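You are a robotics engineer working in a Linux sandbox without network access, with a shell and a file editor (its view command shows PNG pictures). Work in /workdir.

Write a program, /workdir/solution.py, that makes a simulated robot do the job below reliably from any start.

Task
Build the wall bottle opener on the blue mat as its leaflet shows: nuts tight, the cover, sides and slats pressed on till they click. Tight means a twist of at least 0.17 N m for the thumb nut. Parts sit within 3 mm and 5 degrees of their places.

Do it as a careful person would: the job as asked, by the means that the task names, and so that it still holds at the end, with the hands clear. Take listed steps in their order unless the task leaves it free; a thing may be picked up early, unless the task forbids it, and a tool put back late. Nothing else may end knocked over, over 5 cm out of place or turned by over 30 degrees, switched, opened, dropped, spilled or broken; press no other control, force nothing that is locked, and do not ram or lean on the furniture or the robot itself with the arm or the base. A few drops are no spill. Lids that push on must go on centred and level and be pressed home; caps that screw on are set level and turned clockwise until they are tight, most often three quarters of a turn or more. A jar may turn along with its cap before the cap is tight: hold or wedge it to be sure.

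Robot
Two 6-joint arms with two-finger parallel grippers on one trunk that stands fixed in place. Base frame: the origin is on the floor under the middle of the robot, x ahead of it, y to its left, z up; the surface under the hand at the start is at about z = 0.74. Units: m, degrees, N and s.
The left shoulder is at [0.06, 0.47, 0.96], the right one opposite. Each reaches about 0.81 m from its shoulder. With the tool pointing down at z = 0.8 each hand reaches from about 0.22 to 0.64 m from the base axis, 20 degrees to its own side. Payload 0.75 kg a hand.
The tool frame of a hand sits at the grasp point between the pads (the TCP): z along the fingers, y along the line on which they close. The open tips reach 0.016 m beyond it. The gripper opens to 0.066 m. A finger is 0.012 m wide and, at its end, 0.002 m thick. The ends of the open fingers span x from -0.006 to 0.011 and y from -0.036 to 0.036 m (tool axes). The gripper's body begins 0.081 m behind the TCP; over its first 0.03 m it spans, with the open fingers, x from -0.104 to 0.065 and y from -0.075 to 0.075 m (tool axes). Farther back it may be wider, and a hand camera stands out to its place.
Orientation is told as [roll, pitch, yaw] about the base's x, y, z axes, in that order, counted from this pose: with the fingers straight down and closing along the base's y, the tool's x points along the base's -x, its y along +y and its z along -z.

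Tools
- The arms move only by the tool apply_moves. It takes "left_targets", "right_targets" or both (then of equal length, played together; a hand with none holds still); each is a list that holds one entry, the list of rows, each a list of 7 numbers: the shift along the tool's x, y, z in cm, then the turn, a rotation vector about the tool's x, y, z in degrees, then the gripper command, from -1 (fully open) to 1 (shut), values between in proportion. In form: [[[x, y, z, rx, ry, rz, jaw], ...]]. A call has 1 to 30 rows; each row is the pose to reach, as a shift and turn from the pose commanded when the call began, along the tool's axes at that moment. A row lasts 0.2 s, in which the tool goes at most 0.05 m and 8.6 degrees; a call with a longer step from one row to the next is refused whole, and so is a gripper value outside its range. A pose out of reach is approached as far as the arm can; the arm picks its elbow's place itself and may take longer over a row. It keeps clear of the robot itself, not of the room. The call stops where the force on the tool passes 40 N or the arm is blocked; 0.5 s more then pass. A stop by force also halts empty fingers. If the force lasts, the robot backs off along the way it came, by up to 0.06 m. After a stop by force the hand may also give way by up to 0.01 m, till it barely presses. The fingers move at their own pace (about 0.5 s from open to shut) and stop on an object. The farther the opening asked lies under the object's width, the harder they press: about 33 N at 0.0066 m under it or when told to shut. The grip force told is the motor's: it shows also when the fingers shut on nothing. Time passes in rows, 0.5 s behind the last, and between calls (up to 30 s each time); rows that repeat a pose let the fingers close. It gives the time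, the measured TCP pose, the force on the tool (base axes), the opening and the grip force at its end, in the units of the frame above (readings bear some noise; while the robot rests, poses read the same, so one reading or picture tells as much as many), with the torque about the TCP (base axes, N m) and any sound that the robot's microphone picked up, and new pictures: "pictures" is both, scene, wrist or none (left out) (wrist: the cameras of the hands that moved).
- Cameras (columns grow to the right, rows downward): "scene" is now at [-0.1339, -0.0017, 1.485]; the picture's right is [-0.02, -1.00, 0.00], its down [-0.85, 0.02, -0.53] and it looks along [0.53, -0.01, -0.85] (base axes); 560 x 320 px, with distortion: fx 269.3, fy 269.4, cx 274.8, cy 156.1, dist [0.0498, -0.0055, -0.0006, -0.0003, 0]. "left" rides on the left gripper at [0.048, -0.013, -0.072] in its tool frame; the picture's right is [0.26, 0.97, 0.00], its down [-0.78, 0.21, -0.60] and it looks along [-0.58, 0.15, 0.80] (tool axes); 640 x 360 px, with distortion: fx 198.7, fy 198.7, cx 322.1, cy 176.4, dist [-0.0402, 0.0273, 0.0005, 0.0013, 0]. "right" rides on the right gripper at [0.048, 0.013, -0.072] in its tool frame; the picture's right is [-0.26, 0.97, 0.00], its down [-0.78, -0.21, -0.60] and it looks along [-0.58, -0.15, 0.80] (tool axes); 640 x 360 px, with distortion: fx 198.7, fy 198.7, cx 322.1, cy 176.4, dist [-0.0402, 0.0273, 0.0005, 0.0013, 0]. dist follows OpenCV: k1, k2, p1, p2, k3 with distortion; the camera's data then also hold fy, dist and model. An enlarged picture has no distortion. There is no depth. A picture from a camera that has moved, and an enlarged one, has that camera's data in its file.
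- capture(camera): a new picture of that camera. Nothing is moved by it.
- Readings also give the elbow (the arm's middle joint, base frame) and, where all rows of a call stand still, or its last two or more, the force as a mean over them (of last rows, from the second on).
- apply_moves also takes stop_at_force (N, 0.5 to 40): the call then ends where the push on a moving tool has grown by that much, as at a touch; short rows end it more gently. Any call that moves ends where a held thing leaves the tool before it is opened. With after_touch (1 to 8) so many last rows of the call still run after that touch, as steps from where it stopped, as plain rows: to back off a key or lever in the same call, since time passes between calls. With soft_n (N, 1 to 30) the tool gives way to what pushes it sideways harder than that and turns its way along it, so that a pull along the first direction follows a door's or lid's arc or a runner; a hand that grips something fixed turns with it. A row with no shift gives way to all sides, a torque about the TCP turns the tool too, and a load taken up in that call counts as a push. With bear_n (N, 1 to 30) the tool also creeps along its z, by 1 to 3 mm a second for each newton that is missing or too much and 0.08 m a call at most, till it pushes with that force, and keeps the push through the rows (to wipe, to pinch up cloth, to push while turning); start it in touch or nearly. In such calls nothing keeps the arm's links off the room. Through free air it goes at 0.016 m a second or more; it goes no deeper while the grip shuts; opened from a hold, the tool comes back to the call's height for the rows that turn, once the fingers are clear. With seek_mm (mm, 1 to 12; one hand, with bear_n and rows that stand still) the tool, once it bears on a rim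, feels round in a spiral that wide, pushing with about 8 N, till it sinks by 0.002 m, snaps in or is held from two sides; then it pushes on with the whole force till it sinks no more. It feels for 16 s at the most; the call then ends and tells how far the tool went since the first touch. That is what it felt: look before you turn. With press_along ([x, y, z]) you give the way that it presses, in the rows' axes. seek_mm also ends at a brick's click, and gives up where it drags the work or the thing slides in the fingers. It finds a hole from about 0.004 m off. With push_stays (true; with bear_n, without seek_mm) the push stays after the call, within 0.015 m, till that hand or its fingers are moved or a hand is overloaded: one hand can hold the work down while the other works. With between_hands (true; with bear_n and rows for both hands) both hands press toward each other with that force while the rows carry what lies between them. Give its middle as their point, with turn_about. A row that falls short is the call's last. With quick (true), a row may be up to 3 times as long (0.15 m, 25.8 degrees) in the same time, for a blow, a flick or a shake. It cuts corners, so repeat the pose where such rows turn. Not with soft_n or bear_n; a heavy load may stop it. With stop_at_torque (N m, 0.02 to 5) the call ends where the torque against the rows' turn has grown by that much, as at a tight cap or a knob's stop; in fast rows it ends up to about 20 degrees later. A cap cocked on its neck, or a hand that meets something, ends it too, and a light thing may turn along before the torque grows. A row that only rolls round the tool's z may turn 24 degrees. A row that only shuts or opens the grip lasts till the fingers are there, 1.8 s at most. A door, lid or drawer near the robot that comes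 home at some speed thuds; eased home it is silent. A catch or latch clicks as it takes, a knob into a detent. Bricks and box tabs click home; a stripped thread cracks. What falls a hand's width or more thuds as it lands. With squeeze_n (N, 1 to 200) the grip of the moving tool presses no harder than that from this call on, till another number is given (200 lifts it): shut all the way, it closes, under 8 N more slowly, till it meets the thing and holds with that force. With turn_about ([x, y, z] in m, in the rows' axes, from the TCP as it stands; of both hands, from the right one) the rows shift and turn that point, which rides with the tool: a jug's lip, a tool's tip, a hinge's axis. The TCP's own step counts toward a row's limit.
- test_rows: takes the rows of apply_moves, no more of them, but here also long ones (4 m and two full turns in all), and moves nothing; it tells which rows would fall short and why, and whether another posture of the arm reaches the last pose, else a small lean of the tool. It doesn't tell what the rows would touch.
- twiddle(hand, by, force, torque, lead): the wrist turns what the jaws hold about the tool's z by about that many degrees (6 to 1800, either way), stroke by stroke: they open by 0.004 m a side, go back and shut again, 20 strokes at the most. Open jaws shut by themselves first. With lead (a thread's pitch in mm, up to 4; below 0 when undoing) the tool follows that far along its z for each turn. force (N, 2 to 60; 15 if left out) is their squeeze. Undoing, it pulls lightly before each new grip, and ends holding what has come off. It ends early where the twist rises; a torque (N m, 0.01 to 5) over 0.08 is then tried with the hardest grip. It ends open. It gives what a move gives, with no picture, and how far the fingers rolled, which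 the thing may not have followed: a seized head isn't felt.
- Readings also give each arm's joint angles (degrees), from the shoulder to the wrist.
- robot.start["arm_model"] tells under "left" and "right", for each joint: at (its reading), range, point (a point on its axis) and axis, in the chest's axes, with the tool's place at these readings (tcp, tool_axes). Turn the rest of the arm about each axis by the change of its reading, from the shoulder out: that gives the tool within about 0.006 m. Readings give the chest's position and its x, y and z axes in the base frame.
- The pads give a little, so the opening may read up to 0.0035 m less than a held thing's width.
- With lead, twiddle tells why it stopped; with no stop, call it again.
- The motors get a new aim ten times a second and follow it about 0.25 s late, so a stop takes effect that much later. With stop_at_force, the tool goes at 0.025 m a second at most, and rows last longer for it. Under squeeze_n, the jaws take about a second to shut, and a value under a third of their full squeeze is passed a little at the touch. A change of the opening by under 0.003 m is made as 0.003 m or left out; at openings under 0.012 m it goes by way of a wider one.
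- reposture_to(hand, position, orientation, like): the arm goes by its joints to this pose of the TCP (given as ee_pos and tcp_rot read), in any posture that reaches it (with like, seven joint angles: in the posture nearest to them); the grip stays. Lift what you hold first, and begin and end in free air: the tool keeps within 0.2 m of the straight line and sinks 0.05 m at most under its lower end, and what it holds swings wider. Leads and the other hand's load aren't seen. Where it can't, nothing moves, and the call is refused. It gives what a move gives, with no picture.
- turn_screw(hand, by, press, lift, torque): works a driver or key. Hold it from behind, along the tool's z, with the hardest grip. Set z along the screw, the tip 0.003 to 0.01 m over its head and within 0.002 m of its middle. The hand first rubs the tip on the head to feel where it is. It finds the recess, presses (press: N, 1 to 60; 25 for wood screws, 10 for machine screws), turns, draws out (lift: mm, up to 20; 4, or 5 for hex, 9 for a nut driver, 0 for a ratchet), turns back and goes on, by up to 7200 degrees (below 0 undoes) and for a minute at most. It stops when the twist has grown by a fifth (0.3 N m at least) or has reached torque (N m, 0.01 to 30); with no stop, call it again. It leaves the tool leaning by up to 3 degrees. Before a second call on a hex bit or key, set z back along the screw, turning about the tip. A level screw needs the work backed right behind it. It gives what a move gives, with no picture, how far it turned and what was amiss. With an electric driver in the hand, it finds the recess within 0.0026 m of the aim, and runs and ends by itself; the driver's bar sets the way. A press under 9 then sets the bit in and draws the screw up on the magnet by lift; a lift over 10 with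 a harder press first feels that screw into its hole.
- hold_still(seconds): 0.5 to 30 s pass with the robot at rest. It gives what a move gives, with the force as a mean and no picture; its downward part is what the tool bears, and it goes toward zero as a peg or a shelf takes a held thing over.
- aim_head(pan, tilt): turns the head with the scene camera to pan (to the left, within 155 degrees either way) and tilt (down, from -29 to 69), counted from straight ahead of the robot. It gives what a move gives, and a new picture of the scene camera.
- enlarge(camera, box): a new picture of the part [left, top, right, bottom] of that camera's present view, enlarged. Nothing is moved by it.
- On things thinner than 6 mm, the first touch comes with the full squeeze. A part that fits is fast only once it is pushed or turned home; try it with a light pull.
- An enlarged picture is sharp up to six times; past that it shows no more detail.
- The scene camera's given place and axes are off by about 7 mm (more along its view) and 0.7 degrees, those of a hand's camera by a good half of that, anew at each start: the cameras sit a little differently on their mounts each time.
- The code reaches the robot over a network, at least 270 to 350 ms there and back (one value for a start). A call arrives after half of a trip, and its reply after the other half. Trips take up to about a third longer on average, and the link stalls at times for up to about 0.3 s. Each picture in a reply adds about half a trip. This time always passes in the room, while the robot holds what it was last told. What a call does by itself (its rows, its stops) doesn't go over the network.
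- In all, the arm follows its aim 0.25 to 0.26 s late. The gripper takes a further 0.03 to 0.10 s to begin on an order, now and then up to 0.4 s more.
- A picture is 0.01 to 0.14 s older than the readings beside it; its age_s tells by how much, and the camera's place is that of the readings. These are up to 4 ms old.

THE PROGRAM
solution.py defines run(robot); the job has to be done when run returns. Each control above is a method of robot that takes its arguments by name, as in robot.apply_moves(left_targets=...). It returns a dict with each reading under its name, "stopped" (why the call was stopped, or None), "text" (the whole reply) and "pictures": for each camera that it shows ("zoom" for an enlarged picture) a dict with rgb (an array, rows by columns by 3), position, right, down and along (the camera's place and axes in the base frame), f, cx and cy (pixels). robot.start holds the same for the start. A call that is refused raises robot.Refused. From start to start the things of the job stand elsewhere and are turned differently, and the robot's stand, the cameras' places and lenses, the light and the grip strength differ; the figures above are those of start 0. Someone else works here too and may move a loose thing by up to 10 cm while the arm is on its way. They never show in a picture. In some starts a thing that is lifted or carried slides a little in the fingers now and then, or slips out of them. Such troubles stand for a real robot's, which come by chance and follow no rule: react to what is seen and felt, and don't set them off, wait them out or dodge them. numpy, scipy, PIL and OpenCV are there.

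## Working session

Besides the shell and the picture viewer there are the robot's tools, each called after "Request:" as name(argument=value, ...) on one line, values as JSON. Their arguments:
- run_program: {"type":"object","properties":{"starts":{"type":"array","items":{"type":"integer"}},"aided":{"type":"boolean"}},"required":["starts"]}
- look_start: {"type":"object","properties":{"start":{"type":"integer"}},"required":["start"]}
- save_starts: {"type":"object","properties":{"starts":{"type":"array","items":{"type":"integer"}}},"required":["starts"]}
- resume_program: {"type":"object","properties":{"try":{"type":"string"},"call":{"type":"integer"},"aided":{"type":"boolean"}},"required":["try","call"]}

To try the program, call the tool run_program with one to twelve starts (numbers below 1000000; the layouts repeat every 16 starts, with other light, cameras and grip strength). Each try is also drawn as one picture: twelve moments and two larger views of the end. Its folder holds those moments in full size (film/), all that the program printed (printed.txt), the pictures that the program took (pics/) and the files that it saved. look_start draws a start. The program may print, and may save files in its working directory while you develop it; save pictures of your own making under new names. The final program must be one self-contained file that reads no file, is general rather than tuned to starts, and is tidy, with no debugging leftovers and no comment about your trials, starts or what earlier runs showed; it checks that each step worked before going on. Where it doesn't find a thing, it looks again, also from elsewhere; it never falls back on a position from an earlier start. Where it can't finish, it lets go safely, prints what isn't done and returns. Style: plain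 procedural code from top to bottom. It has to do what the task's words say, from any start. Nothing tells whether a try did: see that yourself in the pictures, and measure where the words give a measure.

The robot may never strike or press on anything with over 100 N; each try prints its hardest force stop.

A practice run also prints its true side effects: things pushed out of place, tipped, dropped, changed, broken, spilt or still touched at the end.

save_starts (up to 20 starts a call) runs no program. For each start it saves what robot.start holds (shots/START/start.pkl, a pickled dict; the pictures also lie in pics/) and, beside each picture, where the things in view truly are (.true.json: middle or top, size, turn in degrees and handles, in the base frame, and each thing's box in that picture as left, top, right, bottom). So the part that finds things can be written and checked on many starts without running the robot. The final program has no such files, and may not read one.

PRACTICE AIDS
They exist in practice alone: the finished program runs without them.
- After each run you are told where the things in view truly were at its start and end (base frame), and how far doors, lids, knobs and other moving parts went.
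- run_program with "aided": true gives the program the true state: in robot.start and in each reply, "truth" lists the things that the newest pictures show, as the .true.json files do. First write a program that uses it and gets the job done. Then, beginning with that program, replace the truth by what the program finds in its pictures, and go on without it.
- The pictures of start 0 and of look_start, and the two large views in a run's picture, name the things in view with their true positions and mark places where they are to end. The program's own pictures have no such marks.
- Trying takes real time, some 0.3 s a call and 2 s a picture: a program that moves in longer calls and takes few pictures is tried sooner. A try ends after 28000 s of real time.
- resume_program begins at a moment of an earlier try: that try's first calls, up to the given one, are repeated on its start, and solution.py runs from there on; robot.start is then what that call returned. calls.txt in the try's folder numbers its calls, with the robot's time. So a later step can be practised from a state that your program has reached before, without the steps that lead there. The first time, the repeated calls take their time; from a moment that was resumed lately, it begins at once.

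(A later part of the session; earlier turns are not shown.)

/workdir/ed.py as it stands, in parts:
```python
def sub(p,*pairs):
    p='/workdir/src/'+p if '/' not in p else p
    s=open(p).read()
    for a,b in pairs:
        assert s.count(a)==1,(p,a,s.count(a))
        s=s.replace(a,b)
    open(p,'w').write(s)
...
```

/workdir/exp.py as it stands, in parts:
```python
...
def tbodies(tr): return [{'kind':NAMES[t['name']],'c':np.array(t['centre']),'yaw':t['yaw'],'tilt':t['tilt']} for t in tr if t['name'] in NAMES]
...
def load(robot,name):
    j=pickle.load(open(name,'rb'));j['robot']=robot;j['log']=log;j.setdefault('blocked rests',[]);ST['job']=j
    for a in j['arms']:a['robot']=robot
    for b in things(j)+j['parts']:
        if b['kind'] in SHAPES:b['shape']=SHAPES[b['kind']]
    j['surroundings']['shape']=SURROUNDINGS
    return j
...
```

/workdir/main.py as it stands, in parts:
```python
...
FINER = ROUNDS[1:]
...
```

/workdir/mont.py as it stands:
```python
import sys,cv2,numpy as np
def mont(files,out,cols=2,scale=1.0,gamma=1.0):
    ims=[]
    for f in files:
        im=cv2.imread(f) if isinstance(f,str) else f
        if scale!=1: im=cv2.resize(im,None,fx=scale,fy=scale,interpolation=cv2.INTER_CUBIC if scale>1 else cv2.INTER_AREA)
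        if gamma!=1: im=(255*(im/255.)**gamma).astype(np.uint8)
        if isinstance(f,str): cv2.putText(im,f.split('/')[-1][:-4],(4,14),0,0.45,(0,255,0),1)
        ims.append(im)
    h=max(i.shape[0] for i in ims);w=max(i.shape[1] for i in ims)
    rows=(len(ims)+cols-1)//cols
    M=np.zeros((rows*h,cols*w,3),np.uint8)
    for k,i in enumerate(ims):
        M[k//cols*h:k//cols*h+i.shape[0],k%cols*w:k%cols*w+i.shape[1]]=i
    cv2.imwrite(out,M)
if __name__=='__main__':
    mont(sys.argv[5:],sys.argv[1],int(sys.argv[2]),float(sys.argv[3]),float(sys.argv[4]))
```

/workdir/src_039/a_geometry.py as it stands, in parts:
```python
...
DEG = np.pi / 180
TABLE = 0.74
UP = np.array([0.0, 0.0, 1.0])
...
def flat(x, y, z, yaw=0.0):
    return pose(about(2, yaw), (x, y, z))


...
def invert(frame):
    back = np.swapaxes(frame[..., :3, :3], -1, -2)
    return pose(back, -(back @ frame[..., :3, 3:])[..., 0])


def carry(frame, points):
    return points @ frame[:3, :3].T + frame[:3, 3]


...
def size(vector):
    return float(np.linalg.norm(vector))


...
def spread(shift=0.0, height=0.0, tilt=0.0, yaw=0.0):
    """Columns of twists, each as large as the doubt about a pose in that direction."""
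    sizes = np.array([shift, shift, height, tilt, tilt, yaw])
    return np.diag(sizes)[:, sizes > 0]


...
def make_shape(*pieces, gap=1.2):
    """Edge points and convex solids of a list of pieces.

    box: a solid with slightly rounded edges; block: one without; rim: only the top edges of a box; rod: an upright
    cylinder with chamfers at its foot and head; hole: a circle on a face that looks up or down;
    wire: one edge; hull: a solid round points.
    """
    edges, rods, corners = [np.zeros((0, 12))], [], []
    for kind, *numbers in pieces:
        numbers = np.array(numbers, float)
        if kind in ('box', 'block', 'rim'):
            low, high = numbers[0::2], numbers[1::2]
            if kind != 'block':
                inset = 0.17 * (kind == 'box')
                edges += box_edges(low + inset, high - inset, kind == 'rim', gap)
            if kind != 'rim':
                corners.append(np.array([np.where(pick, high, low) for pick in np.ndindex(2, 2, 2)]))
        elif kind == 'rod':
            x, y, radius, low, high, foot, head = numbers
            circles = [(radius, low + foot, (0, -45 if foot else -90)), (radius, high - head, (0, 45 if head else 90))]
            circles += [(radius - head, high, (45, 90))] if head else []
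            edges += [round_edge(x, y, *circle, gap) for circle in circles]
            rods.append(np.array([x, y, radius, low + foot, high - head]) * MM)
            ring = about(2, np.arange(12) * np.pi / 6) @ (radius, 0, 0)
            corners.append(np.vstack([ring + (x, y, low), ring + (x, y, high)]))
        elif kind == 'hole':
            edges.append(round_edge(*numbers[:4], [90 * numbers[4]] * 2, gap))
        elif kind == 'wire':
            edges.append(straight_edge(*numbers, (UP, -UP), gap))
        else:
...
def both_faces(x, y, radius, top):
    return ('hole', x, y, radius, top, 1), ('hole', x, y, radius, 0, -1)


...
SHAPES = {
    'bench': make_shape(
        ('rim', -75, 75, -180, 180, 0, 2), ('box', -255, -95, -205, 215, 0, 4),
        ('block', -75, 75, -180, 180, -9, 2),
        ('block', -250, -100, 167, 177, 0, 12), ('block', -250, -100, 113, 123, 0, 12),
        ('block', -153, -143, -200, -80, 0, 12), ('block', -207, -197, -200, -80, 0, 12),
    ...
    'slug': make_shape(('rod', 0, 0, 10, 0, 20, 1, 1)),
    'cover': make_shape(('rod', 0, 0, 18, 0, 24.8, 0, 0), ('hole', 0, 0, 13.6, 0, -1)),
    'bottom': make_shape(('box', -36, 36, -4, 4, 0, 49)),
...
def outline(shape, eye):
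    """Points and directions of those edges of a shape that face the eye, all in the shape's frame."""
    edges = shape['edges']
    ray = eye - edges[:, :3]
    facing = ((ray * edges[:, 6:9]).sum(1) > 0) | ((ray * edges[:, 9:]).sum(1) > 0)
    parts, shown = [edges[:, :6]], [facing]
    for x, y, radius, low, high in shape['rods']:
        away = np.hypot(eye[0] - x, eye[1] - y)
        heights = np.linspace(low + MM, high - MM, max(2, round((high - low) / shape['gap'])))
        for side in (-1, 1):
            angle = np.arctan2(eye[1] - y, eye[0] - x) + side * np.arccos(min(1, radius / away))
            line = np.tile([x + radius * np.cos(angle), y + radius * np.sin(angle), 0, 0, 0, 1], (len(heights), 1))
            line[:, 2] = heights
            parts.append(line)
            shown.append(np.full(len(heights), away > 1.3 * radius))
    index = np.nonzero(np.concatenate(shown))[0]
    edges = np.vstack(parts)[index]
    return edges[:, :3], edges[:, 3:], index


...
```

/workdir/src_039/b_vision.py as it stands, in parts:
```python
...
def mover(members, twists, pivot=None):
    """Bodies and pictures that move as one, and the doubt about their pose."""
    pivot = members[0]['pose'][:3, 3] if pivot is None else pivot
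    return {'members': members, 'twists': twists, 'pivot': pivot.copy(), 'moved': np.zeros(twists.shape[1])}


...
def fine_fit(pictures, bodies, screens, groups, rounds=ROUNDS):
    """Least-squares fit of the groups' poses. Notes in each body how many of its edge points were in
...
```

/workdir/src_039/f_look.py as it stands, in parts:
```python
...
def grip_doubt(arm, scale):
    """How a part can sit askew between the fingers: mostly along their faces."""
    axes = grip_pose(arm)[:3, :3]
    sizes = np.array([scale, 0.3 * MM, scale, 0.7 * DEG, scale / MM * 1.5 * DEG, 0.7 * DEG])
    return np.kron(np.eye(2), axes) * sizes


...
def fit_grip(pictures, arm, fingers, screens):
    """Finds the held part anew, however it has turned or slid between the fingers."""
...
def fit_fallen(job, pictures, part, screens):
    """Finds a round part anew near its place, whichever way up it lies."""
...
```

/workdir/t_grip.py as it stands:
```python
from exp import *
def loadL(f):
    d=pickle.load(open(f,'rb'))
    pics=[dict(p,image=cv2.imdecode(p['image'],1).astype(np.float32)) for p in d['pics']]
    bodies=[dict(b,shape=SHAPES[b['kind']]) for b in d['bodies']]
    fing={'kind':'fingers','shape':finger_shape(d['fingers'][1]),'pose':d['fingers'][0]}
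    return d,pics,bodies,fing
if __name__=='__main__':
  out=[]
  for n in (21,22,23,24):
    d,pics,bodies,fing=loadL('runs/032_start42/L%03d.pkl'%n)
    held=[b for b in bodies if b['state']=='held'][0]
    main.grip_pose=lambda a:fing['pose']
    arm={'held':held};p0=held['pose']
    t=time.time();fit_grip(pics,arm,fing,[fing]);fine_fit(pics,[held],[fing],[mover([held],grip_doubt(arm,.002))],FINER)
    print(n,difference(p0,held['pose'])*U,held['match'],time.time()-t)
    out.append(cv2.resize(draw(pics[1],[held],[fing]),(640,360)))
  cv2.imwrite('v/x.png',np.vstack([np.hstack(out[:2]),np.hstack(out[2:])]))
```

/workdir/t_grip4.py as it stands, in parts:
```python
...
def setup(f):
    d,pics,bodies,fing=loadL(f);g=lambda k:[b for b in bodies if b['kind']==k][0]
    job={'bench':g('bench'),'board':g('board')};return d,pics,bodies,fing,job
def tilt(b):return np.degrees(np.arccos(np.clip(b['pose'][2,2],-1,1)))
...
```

```bash
cd /workdir; awk '/^#37[1-6] /,/^#377 /' runs/040_start94/replies.txt | cut -c1-260 | grep -v '^right\|chest\|head' | head -90; python3 mont.py v/x.png 1 1.0 1.0 runs/040_start94/L047.jpg runs/040_start94/L048.jpg runs/040_start94/L049.jpg
```

```text
#371 enlarge {'camera': 'left', 'box': [251, 70, 411, 160]}
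3.92 times; it has an f, cx and cy of its own
#372 apply_moves {}
clock: 819.2
left_ee_pos: [0.5777, 0.1857, 0.846]
left_tcp_rot: [22.2, -8.9, -59.7]
left_wrist_force: [13.3, -10.4, -3.3]
left_moment: [-0.02, 0.16, 0.17]
left_finger_gap: 0.0374
left_finger_force: 0.0
left_joint angles: [34.2, 43.6, 0.0, 67.4, -20.4, 53.2, -13.7]
left_elbow: [0.267, 0.3291, 1.136]
left joints allow a turn about the tool's z of: [160.0, -190.0]
#373 apply_moves {}
clock: 824.3
left_ee_pos: [0.6106, 0.1782, 0.8748]
left_tcp_rot: [14.3, 37.2, -166.5]
left_wrist_force: [12.3, -9.0, -4.0]
left_moment: [-0.03, 0.16, 0.22]
left_finger_gap: 0.0374
left_finger_force: 0.1
left_joint angles: [32.5, 38.5, 0.0, 76.8, -29.3, 30.9, -118.0]
left_elbow: [0.2571, 0.3441, 1.1581]
left joints allow a turn about the tool's z of: [50.0, -290.0]
#374 apply_moves {}
clock: 826.9
left_ee_pos: [0.6012, 0.1841, 0.8001]
left_tcp_rot: [-0.6, 34.7, 171.1]
left_wrist_force: [-4.1, 2.3, 3.2]
left_moment: [0.0, 0.0, -0.05]
left_finger_gap: 0.0374
left_finger_force: 0.1
left_joint angles: [32.2, 45.4, 0.0, 77.7, -30.1, 27.9, -133.4]
left_elbow: [0.2759, 0.334, 1.1281]
left joints allow a turn about the tool's z of: [40.0, -310.0]
#375 capture {'camera': 'left'}
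taken
#376 enlarge {'camera': 'left', 'box': [239, 114, 399, 204]}
3.95 times; it has an f, cx and cy of its own
#377 apply_moves {}
```

View /workdir/v/x.png

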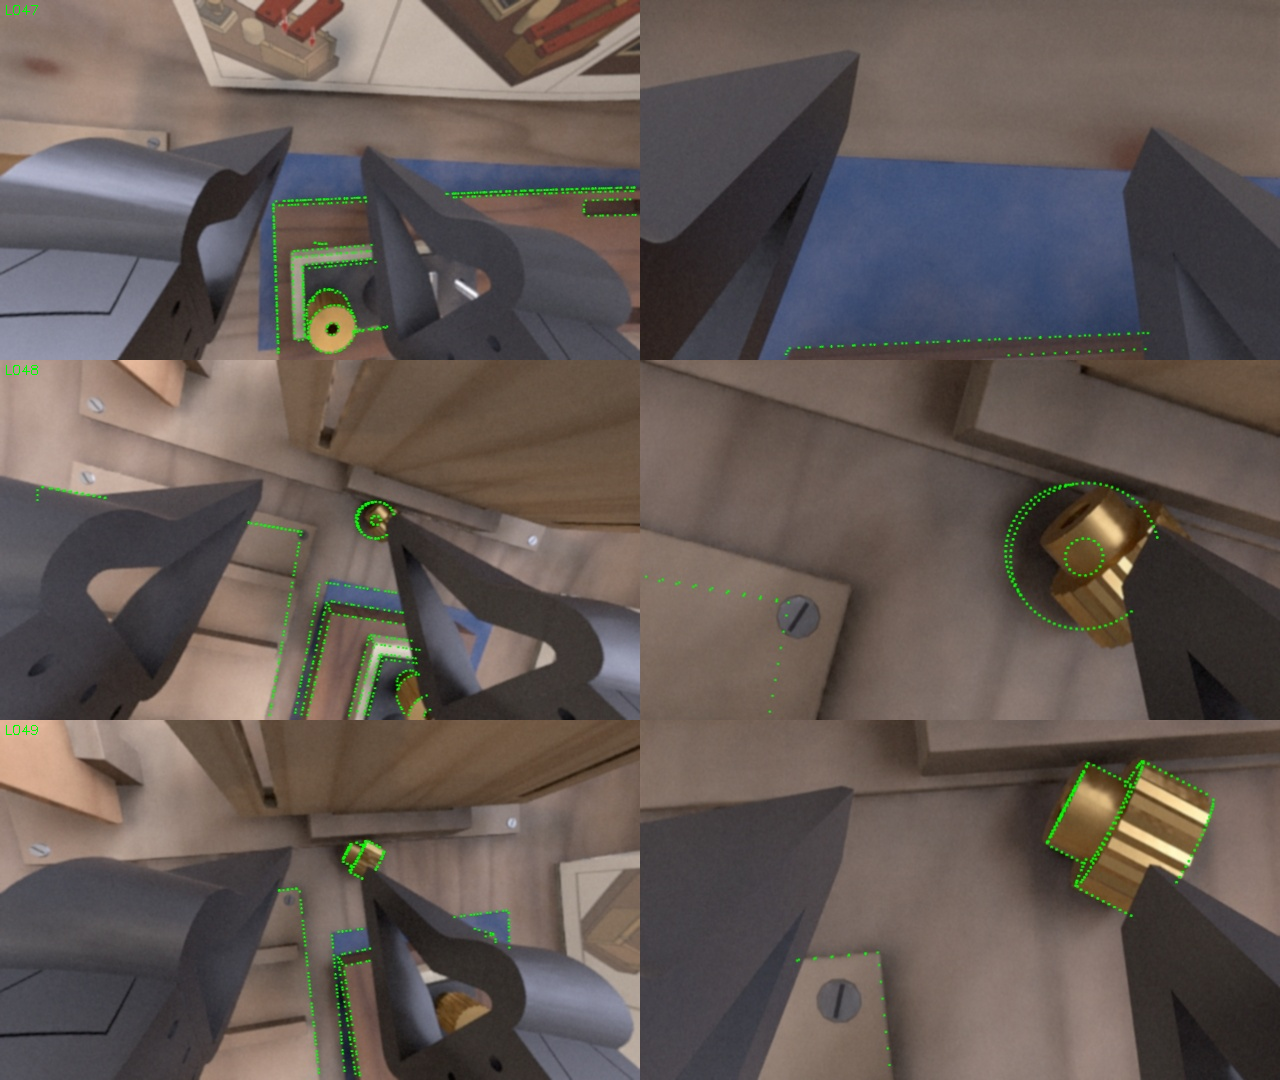

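```bash
cd /workdir; export PYTHONPATH=.:$PYTHONPATH OMP_NUM_THREADS=1; cat ed.py; cat build.py; python3 - <<'E'
from ed import *
sub('src/a_geometry.py',
("""    cylinder with chamfers at its foot and head; hole: a circle on a face that looks up or down;
""","""    cylinder with chamfers at its foot and head; cap: one with a rounded head; hole: a circle on a face that looks up or down;
"""),
("""        elif kind == 'rod':
            x, y, radius, low, high, foot, head = numbers
            circles = [(radius, low + foot, (0, -45 if foot else -90)), (radius, high - head, (0, 45 if head else 90))]
            circles += [(radius - head, high, (45, 90))] if head else []
""","""        elif kind in ('rod', 'cap'):
            x, y, radius, low, high, foot, head = numbers
            circles = [(radius, low + foot, (0, -45 if foot else -90))]
            if kind == 'cap':
                circles += [(radius - head * (1 - np.cos(slope * DEG)), high - head * (1 - np.sin(slope * DEG)), (slope - 15, slope + 15))
                            for slope in (15, 45, 75)]
            else:
                circles += [(radius, high - head, (0, 45)), (radius - head, high, (45, 90))] if head else [(radius, high, (0, 90))]
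"""),
("""make_shape(('rod', 0, 0, 18, 0, 24.8, 0, 0), ('hole'""","""make_shape(('cap', 0, 0, 18, 0, 26, 0, 2), ('hole'"""),
('''    """Points and directions of those edges of a shape that face the eye, all in the shape's frame."""''',
'''    """Points and directions of those edges of a shape that face the eye, all in the shape's frame.

    Where a surface is rounded, an edge shows only as a silhouette.
    """'''),
("""    facing = ((ray * edges[:, 6:9]).sum(1) > 0) | ((ray * edges[:, 9:]).sum(1) > 0)
    parts, shown = [edges[:, :6]], [facing]
""","""    first, second = (ray * edges[:, 6:9]).sum(1) > 0, (ray * edges[:, 9:]).sum(1) > 0
    rounded = np.abs((edges[:, 6:9] * edges[:, 9:]).sum(1) - np.cos(30 * DEG)) < 0.01
    parts, shown = [edges[:, :6]], [np.where(rounded, first ^ second, first | second)]
"""))
E
python3 build.py; cat > t_cover.py <<'E'
from t_grip4 import *
M={'old':make_shape(('rod',0,0,18,0,26,0,1),('hole',0,0,13.6,0,-1)),'one':make_shape(('rod',0,0,18,0,24.8,0,0),('hole',0,0,13.6,0,-1)),'cap':SHAPES['cover']}
def errs(d,job,h):
    T=tbodies(d['truth']);b=[t for t in T if t['kind']=='board'];c=[t for t in T if t['kind']=='cover']
    if not b or not c:return None
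    Bt=flat(*b[0]['c'][:2],TABLE+.002,b[0]['yaw']*DEG);e=carry(invert(job['board']['pose']),carry(h['pose'],UP*.013))-carry(invert(Bt),c[0]['c'])
    return e*1e3,tilt(h)-c[0]['tilt']
fs=sorted(glob.glob('runs/040_start*/L*.pkl'))
for f in fs[int(sys.argv[1])::2]:
    d=pickle.load(open(f,'rb'))
    if not d['target'] or d['bodies'][d['target'][0]]['kind']!='cover':continue
    d,pics,bodies,fing,job=setup(f);h0=bodies[d['target'][0]];o=''
    if h0['state']=='set':continue
    for k,s in M.items():
        h=dict(h0,shape=s);SHAPES['cover']=s;main.grip_pose=lambda a:fing['pose'];arm={'held':h};sc=[fing]+[b for b in bodies if b is not h0]
        if h['state']=='held':
            fit_grip(pics,arm,fing,[fing]);fine_fit(pics,[h],sc,[mover([h],grip_doubt(arm,.002))],FINER)
        else:
            fit_fallen(job,pics,h,sc);fine_fit(pics,[h],sc,[mover([h],spread(.002,.001,DEG,DEG))],FINER)
        e=errs(d,job,h);o+=' | %s %.2f'%(k,h['match'])+('' if e is None else ' %4.1f %4.1f %4.1f t%3.0f'%(*e[0],e[1]))
    print(f[14:-4],h0['state'][:4],o,flush=True)
E
(timeout 560 python3 t_cover.py 0 > o0.txt & timeout 560 python3 t_cover.py 1 > o1.txt; wait); sort o0.txt o1.txt
```

```text
def sub(p,*pairs):
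    p='/workdir/src/'+p if '/' not in p else p
    s=open(p).read()
    for a,b in pairs:
        assert s.count(a)==1,(p,a,s.count(a))
        s=s.replace(a,b)
    open(p,'w').write(s)
def fn(p,name,new):
    import re
    p='/workdir/src/'+p;s=open(p).read()
    m=re.search(r'(?ms)^def %s\(.*?(?=^\S|\Z)'%name,s[:]) if 0 else None
    a=s.index('def %s('%name);m=re.search(r'\n\n\n(?=\S)|\n*\Z',s[a:]);b=a+m.start()
    s=s[:a]+new.strip('\n')+s[b:] if new else s[:a]+s[a+m.end():]
    open(p,'w').write(s)
import glob,sys
text=''.join(open(f).read() for f in sorted(glob.glob('/workdir/src/[a-z]_*.py'))).rstrip()+'\n'
open('/workdir/main.py','w').write(text)
clean=''.join(l for l in text.splitlines(True) if "job['log']" not in l and "job['debug']" not in l)
open('/workdir/final.py','w').write(clean)
65/L049 loos  | old 0.68 -0.6  0.6 -0.5 t  1 | one 0.81 -0.5  0.5 -0.3 t  0 | cap 0.92 -0.5  0.5 -0.2 t  0
65/L050 held  | old 0.68  0.3 -0.3 -1.1 t  1 | one 0.69  0.9 -0.1 -0.0 t  1 | cap 0.87  0.5 -0.3 -0.9 t  1
65/L051 loos  | old 0.63  0.5 -0.6 -1.0 t  1 | one 0.72  0.5 -0.6 -0.7 t  1 | cap 0.80  0.6 -0.5 -0.7 t  0
65/L052 loos  | old 0.68  0.9 -0.3 -0.9 t  0 | one 0.83  0.8 -0.3 -0.7 t  0 | cap 0.94  0.8 -0.3 -0.6 t  0
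65/L053 held  | old 0.68 -0.8  0.2 -0.7 t -0 | one 0.73 -1.0 -0.1 -0.3 t  0 | cap 0.89 -1.0  0.0 -0.4 t -1
65/L054 held  | old 0.67 -0.7 -0.4  0.1 t -1 | one 0.73 -0.8 -0.7  0.5 t  1 | cap 0.89 -0.8 -0.6  0.4 t -1
65/L055 held  | old 0.69 -0.0 -0.2  0.1 t  0 | one 0.78 -0.2 -0.5  0.6 t  1 | cap 0.90 -0.2 -0.4  0.5 t  0
66/L072 loos  | old 0.61  0.8  0.1 -0.8 t  1 | one 0.72  0.8 -0.4 -0.2 t  1 | cap 0.89  0.8 -0.3 -0.3 t  0
66/L073 held  | old 0.61  0.1  0.7 -0.5 t -0 | one 0.64  0.4  0.3 -0.4 t  2 | cap 0.68  0.2  0.6 -0.4 t -0
66/L074 held  | old 0.62 -0.0  0.1  0.3 t -0 | one 0.68  0.4 -0.6  0.6 t -1 | cap 0.69  0.1 -0.1  0.5 t -0
66/L075 held  | old 0.68 -1.3 -0.7 -0.0 t  0 | one 0.68 -0.6 -1.7  0.7 t  1 | cap 0.82 -1.4 -0.5 -0.0 t  1
67/L050 loos  | old 0.64 -0.5  0.2 -0.3 t  0 | one 0.69 -0.1 -0.0  0.4 t  0 | cap 0.84 -0.2  0.1  0.2 t  0
67/L051 held  | old 0.68 -0.6 -0.2 -0.4 t  0 | one 0.59  0.0 -1.3  0.7 t -0 | cap 0.80 -0.6 -0.2 -0.3 t -1
67/L052 held  | old 0.70  0.1 -0.6 -0.3 t  0 | one 0.57 -0.3 -0.1 -4.0 t 15 | cap 0.81  0.1 -0.5 -0.3 t -1
67/L054 held  | old 0.72  0.1  0.0  0.0 t -1 | one 0.64  1.9 -2.0  0.8 t -1 | cap 0.86 -0.0  0.2 -0.0 t  0
67/L055 held  | old 0.65  0.0 -0.3 -0.0 t -1 | one 0.54 -0.9  0.8 -3.2 t-13 | cap 0.55 -1.2  1.2 -6.0 t -9
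67/L056 held  | old 0.65 -0.2 -1.0  0.5 t -1 | one 0.57 -1.9  1.0 -2.6 t-12 | cap 0.75 -0.3 -0.8  0.5 t  1
68/L062 loos  | old 0.66  0.8 -0.3 -0.2 t  0 | one 0.80  0.6 -0.6  0.3 t  0 | cap 0.94  0.6 -0.5  0.3 t  0
68/L063 held  | old 0.70  0.2  0.2  0.0 t  0 | one 0.65  1.2 -1.0  1.3 t  1 | cap 0.87  0.3  0.1  0.2 t  0
68/L064 held  | old 0.65 -0.7  0.0 -0.1 t -1 | one 0.58  0.1 -0.9  1.0 t -0 | cap 0.76 -0.8  0.1 -0.1 t  1
68/L065 held  | old 0.70 -2.1  0.4 -0.4 t  0 | one 0.67  0.5 -1.7  1.7 t  2 | cap 0.87 -2.0  0.3 -0.2 t  0
69/L049 loos  | old 0.67 -0.2  1.5 -0.5 t  0 | one 0.80 -0.2  1.5 -0.4 t  0 | cap 0.89 -0.1  1.4 -0.2 t  0
69/L050 held  | old 0.71  1.4  0.8  0.0 t  1 | one 0.68  1.6  0.8  0.9 t  2 | cap 0.89  1.6  0.8  0.3 t  1
69/L051 loos  | old 0.69  0.7  1.1 -0.6 t  1 | one 0.81  0.8  1.1 -0.4 t  1 | cap 0.90  0.9  1.1 -0.3 t  0
69/L052 loos  | old 0.67  1.4  0.9 -0.5 t  1 | one 0.82  1.2  0.8 -0.1 t  1 | cap 0.95  1.2  0.8 -0.1 t  0
69/L053 held  | old 0.71 -0.4 -0.7 -0.2 t  1 | one 0.60 -0.6 -1.7  1.2 t  3 | cap 0.90 -0.4 -0.8 -0.0 t  1
69/L054 held  | old 0.66  0.2 -0.3 -0.4 t -1 | one 0.67  0.1 -0.5 -0.1 t  2 | cap 0.80  0.1 -0.4 -0.3 t -0
69/L055 held  | old 0.68  0.5 -0.6  0.1 t  1 | one 0.70  0.5 -0.9  0.5 t  2 | cap 0.82  0.5 -0.8  0.3 t  0
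71/L062 loos  | old 0.65 -1.3  1.3 -0.6 t  0 | one 0.76 -1.3  1.1 -0.2 t  0 | cap 0.86 -1.2  1.1 -0.2 t  0
71/L063 held  | old 0.70 -1.2 -0.7 -0.7 t  0 | one 0.74 -0.7 -0.5 -0.0 t  1 | cap 0.88 -1.0 -0.6 -0.4 t  0
71/L064 loos  | old 0.65 -1.0  0.0 -1.0 t  1 | one 0.73 -0.9  0.0 -0.7 t  1 | cap 0.85 -0.7 -0.0 -0.6 t  0
71/L065 loos  | old 0.67 -0.0 -0.9 -1.0 t  1 | one 0.81 -0.2 -1.0 -0.6 t  1 | cap 0.91 -0.2 -1.0 -0.6 t  0
71/L066 held  | old 0.70 -0.0 -0.0 -0.3 t -1 | one 0.77 -0.3 -0.3  0.2 t  1 | cap 0.91 -0.2 -0.1 -0.1 t -0
71/L067 held  | old 0.67  0.4  0.1  0.1 t  0 | one 0.73 -0.0 -0.3  0.8 t -1 | cap 0.85  0.2 -0.1  0.4 t -0
71/L068 held  | old 0.71 -0.4  0.6 -0.2 t  1 | one 0.78 -0.8  0.2  0.5 t  1 | cap 0.88 -0.6  0.3  0.1 t  0
72/L051 loos  | old 0.64 -0.2  0.5 -0.3 t  0 | one 0.73 -0.1  0.4  0.1 t  0 | cap 0.84 -0.1  0.4  0.0 t  0
72/L052 held  | old 0.66 -0.0  0.5 -0.3 t  0 | one 0.66  0.6  0.8  0.7 t -0 | cap 0.83  0.1  0.5 -0.1 t  0
72/L053 loos  | old 0.67 -0.0  0.8 -0.5 t  0 | one 0.76  0.0  0.8 -0.1 t  1 | cap 0.87  0.1  0.8 -0.1 t  0
72/L054 loos  | old 0.67  0.4  1.2 -0.6 t  1 | one 0.81  0.3  1.2 -0.4 t  1 | cap 0.88  0.3  1.1 -0.3 t  0
72/L055 held  | old 0.69  0.5  0.6 -0.2 t  1 | one 0.62  0.6 -0.2  1.0 t  2 | cap 0.85  0.4  0.5 -0.1 t -0
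72/L056 held  | old 0.72  0.3  0.6 -0.4 t -1 | one 0.65  0.5 -0.2  0.7 t -1 | cap 0.89  0.3  0.5 -0.3 t  0
72/L057 held  | old 0.74  0.3  0.0  0.1 t  2 | one 0.68  0.4 -0.9  1.2 t  2 | cap 0.94  0.3 -0.0  0.1 t  0
78/L053 loos  | old 0.66 -1.1  1.4 -0.6 t  1 | one 0.70 -0.7  1.1  0.0 t  1 | cap 0.86 -0.7  1.2 -0.2 t  0
78/L054 held  | old 0.72  0.1  0.1  0.1 t  0 | one 0.63  1.6 -1.1  1.6 t  1 | cap 0.84  0.3 -0.0  0.3 t  0
78/L055 held  | old 0.70  0.0  0.6 -0.4 t  0 | one 0.62  2.5 -1.2  1.4 t -0 | cap 0.82  0.2  0.5 -0.2 t  0
78/L056 held  | old 0.70 -0.1  0.5 -0.0 t  0 | one 0.63  2.2 -1.3  1.7 t  1 | cap 0.81  0.0  0.3  0.2 t  0
79/L054 loos  | old 0.62 -0.4  0.1 -0.4 t  0 | one 0.70 -0.5  0.1 -0.1 t  1 | cap 0.81 -0.4  0.1 -0.1 t  0
79/L055 held  | old 0.65 -0.8 -0.2 -0.3 t  2 | one 0.57 -0.5 -0.9  1.0 t  3 | cap 0.81 -0.8 -0.3 -0.3 t  1
79/L056 held  | old 0.69 -0.3  0.1 -0.0 t -1 | one 0.61  0.2 -0.8  1.4 t -2 | cap 0.90 -0.3  0.0  0.0 t  0
79/L057 held  | old 0.69  0.1  0.5 -0.1 t -0 | one 0.61  0.7 -0.4  1.3 t -3 | cap 0.88  0.2  0.4  0.1 t  0
87/L053 loos  | old 0.67  0.0 -0.1 -0.2 t  0 | one 0.80  0.1 -0.4  0.2 t  1 | cap 0.92  0.1 -0.4  0.1 t  0
87/L054 held  | old 0.73 -1.0 -0.9  0.2 t  0 | one 0.70 -0.3 -0.7  1.1 t -0 | cap 0.87 -0.9 -0.9  0.4 t  0
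87/L055 loos  | old 0.67 -0.8 -0.2 -0.2 t  0 | one 0.78 -0.6 -0.2  0.4 t  1 | cap 0.88 -0.6 -0.2  0.2 t  0
87/L056 loos  | old 0.69 -0.5  0.3 -0.3 t  0 | one 0.84 -0.6  0.2  0.0 t  0 | cap 0.97 -0.6  0.2  0.0 t  0
87/L057 held  | old 0.68 -1.0  0.8 -0.4 t  0 | one 0.75 -1.0  0.4  0.1 t  1 | cap 0.93 -1.0  0.5 -0.1 t -0
87/L058 held  | old 0.67 -0.5  0.2 -0.6 t -0 | one 0.76 -0.5 -0.2 -0.0 t -2 | cap 0.90 -0.5 -0.1 -0.3 t -0
87/L059 held  | old 0.68 -0.1  0.2 -0.3 t -1 | one 0.76 -0.2 -0.3  0.4 t  0 | cap 0.91 -0.2 -0.2  0.2 t -0
92/L072 loos  | old 0.71  1.2 -0.1  0.0 t  1 | one 0.81  1.0 -0.1  0.0 t  1 | cap 0.93  1.2 -0.1  0.3 t  0
92/L073 held  | old 0.63  0.1  0.3 -0.5 t  1 | one 0.69  0.2  0.0 -0.0 t  2 | cap 0.81  0.2  0.1 -0.1 t  1
92/L074 held  | old 0.67  0.5  0.3 -0.2 t -1 | one 0.74  0.6  0.0  0.3 t -2 | cap 0.87  0.6  0.1  0.2 t -1
92/L075 held  | old 0.71  0.1  0.9 -0.0 t -0 | one 0.78  0.2  0.7  0.5 t -1 | cap 0.91  0.2  0.7  0.4 t -0
```

```bash
cd /workdir; export PYTHONPATH=.:$PYTHONPATH OMP_NUM_THREADS=1; cat > t_model.py <<'E'
from t_grip4 import *
K=sys.argv[1]
M={'slug':{'old':SHAPES['slug'],'cap1':make_shape(('cap',0,0,10,0,20,1,1)),'cap1.5':make_shape(('cap',0,0,10,0,20,1,1.5)),'sharp':make_shape(('rod',0,0,10,0,20,0,0)),'one':make_shape(('rod',0,0,10,0,19.6,.4,0))},
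'nut':{'old':SHAPES['nut'],
 'r11.5':make_shape(('rod',0,0,11.5,8,21,0,0),('rod',0,0,7.6,0,8,0,0),*both_faces(0,0,3,21)),
 'r12':make_shape(('rod',0,0,12,8,21,0,0),('rod',0,0,7.6,0,8,0,0),*both_faces(0,0,3,21)),
 'h20.5':make_shape(('rod',0,0,11.8,8,20.5,0,0),('rod',0,0,7.6,0,8,0,0),*both_faces(0,0,3,20.5)),
 'k9':make_shape(('rod',0,0,11.8,8.6,21,0,0),('rod',0,0,7.6,0,8.6,0,0),*both_faces(0,0,3,21)),
 'n7.2':make_shape(('rod',0,0,11.8,8,21,0,0),('rod',0,0,7.2,0,8,0,0),*both_faces(0,0,3,21)),
 'hole2.6':make_shape(('rod',0,0,11.8,8,21,0,0),('rod',0,0,7.6,0,8,0,0),*both_faces(0,0,2.6,21))}}[K]
def errs(d,job,h):
    T=tbodies(d['truth']);b=[t for t in T if t['kind']=='board'];c=[t for t in T if t['kind']==K]
    if not b or not c:return None
    Bt=flat(*b[0]['c'][:2],TABLE+.002,b[0]['yaw']*DEG);e=carry(invert(job['board']['pose']),carry(h['pose'],SHAPES[K]['middle']));t=min(c,key=lambda t:size(carry(invert(Bt),t['c'])-e))
    return np.r_[(e-carry(invert(Bt),t['c']))*1e3,tilt(h)-t['tilt']]
R={}
for f in sorted(glob.glob('runs/040_start[678]*/L*.pkl')):
    d=pickle.load(open(f,'rb'))
    if not d['target'] or d['bodies'][d['target'][0]]['kind']!=K:continue
    d,pics,bodies,fing,job=setup(f);h0=bodies[d['target'][0]]
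    if h0['state']=='set':continue
    for k,s in M.items():
        h=dict(h0,shape=s);main.grip_pose=lambda a:fing['pose'];arm={'held':h};sc=[fing]+[b for b in bodies if b is not h0]
        fine_fit(pics,[h],sc,[mover([h],grip_doubt(arm,.002) if h['state']=='held' else spread(.002,.001,.1*DEG,DEG))])
        e=errs(d,job,h)
        if e is not None:R.setdefault((h0['state'],k),[]).append(np.r_[h['match'],e])
np.set_printoptions(precision=2)
for k,v in sorted(R.items()):
    v=np.array(v);print(K,k,len(v),'min %.2f'%v[:,0].min(),'mean',v.mean(0),'sd',v[:,1:].std(0))
E
(timeout 560 python3 t_model.py slug > o0.txt & timeout 560 python3 t_model.py nut > o1.txt; wait); cat o0.txt o1.txt
```

```text
slug ('held', 'cap1') 44 min 0.69 mean [ 0.79 -0.06  0.33 -0.3   0.5 ] sd [0.52 0.55 0.45 1.1 ]
slug ('held', 'cap1.5') 44 min 0.67 mean [ 0.79 -0.03  0.17 -0.02  0.53] sd [0.46 0.57 0.41 1.06]
slug ('held', 'old') 44 min 0.71 mean [ 0.8  -0.    0.1   0.    0.14] sd [0.45 0.57 0.41 0.83]
slug ('held', 'one') 44 min 0.63 mean [ 0.73 -0.11  0.72 -0.57  1.29] sd [0.81 0.74 0.62 1.14]
slug ('held', 'sharp') 44 min 0.62 mean [ 0.72 -0.24  1.36 -1.06  1.7 ] sd [1.29 1.12 0.94 1.04]
slug ('loose', 'cap1') 20 min 0.66 mean [ 0.74 -0.07 -0.16 -0.97  0.14] sd [0.7  1.06 0.81 0.11]
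slug ('loose', 'cap1.5') 20 min 0.64 mean [ 0.74 -0.04 -0.3  -0.45  0.14] sd [0.59 1.04 0.78 0.11]
slug ('loose', 'old') 20 min 0.70 mean [ 0.79  0.   -0.33 -0.33  0.14] sd [0.58 1.04 0.68 0.1 ]
slug ('loose', 'one') 20 min 0.57 mean [ 0.71 -0.09 -0.27 -1.13  0.15] sd [0.58 1.03 0.79 0.11]
slug ('loose', 'sharp') 20 min 0.56 mean [ 0.67 -0.21 -0.19 -1.5   0.15] sd [0.63 1.13 0.77 0.11]
nut ('held', 'h20.5') 65 min 0.67 mean [ 0.77  0.2  -0.41  0.99  0.41] sd [0.82 0.92 0.75 0.45]
nut ('held', 'hole2.6') 65 min 0.67 mean [0.76 0.56 0.27 0.07 0.17] sd [0.82 1.06 0.75 0.39]
nut ('held', 'k9') 65 min 0.66 mean [0.74 0.44 0.06 0.23 0.18] sd [0.77 1.03 0.77 0.42]
nut ('held', 'n7.2') 65 min 0.67 mean [ 0.77  0.35 -0.13  0.33  0.46] sd [0.74 0.97 0.77 0.47]
nut ('held', 'old') 65 min 0.69 mean [0.79 0.55 0.25 0.09 0.17] sd [0.82 1.06 0.76 0.38]
nut ('held', 'r11.5') 65 min 0.68 mean [ 0.77  0.35 -0.2   0.59  0.45] sd [0.78 0.99 0.95 0.5 ]
nut ('held', 'r12') 65 min 0.68 mean [ 0.78  0.71  0.54 -0.24  0.44] sd [0.92 1.09 0.71 0.46]
nut ('loose', 'h20.5') 34 min 0.60 mean [ 0.72 -0.24 -0.6   1.23  0.19] sd [1.42 1.73 0.97 0.28]
nut ('loose', 'hole2.6') 34 min 0.54 mean [ 0.69 -0.45 -0.4   0.41  0.18] sd [1.3  1.83 0.95 0.28]
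nut ('loose', 'k9') 34 min 0.58 mean [ 0.7  -0.34 -0.51  0.7   0.18] sd [1.35 1.75 0.97 0.28]
nut ('loose', 'n7.2') 34 min 0.58 mean [ 0.71 -0.32 -0.52  0.67  0.19] sd [1.39 1.77 0.96 0.28]
nut ('loose', 'old') 34 min 0.58 mean [ 0.72 -0.44 -0.42  0.45  0.18] sd [1.3  1.82 0.97 0.28]
nut ('loose', 'r11.5') 34 min 0.56 mean [ 0.69 -0.21 -0.72  1.68  0.19] sd [1.6  1.6  1.11 0.28]
nut ('loose', 'r12') 34 min 0.57 mean [ 0.71 -0.61 -0.2  -0.43  0.19] sd [1.38 2.06 0.97 0.28]
```

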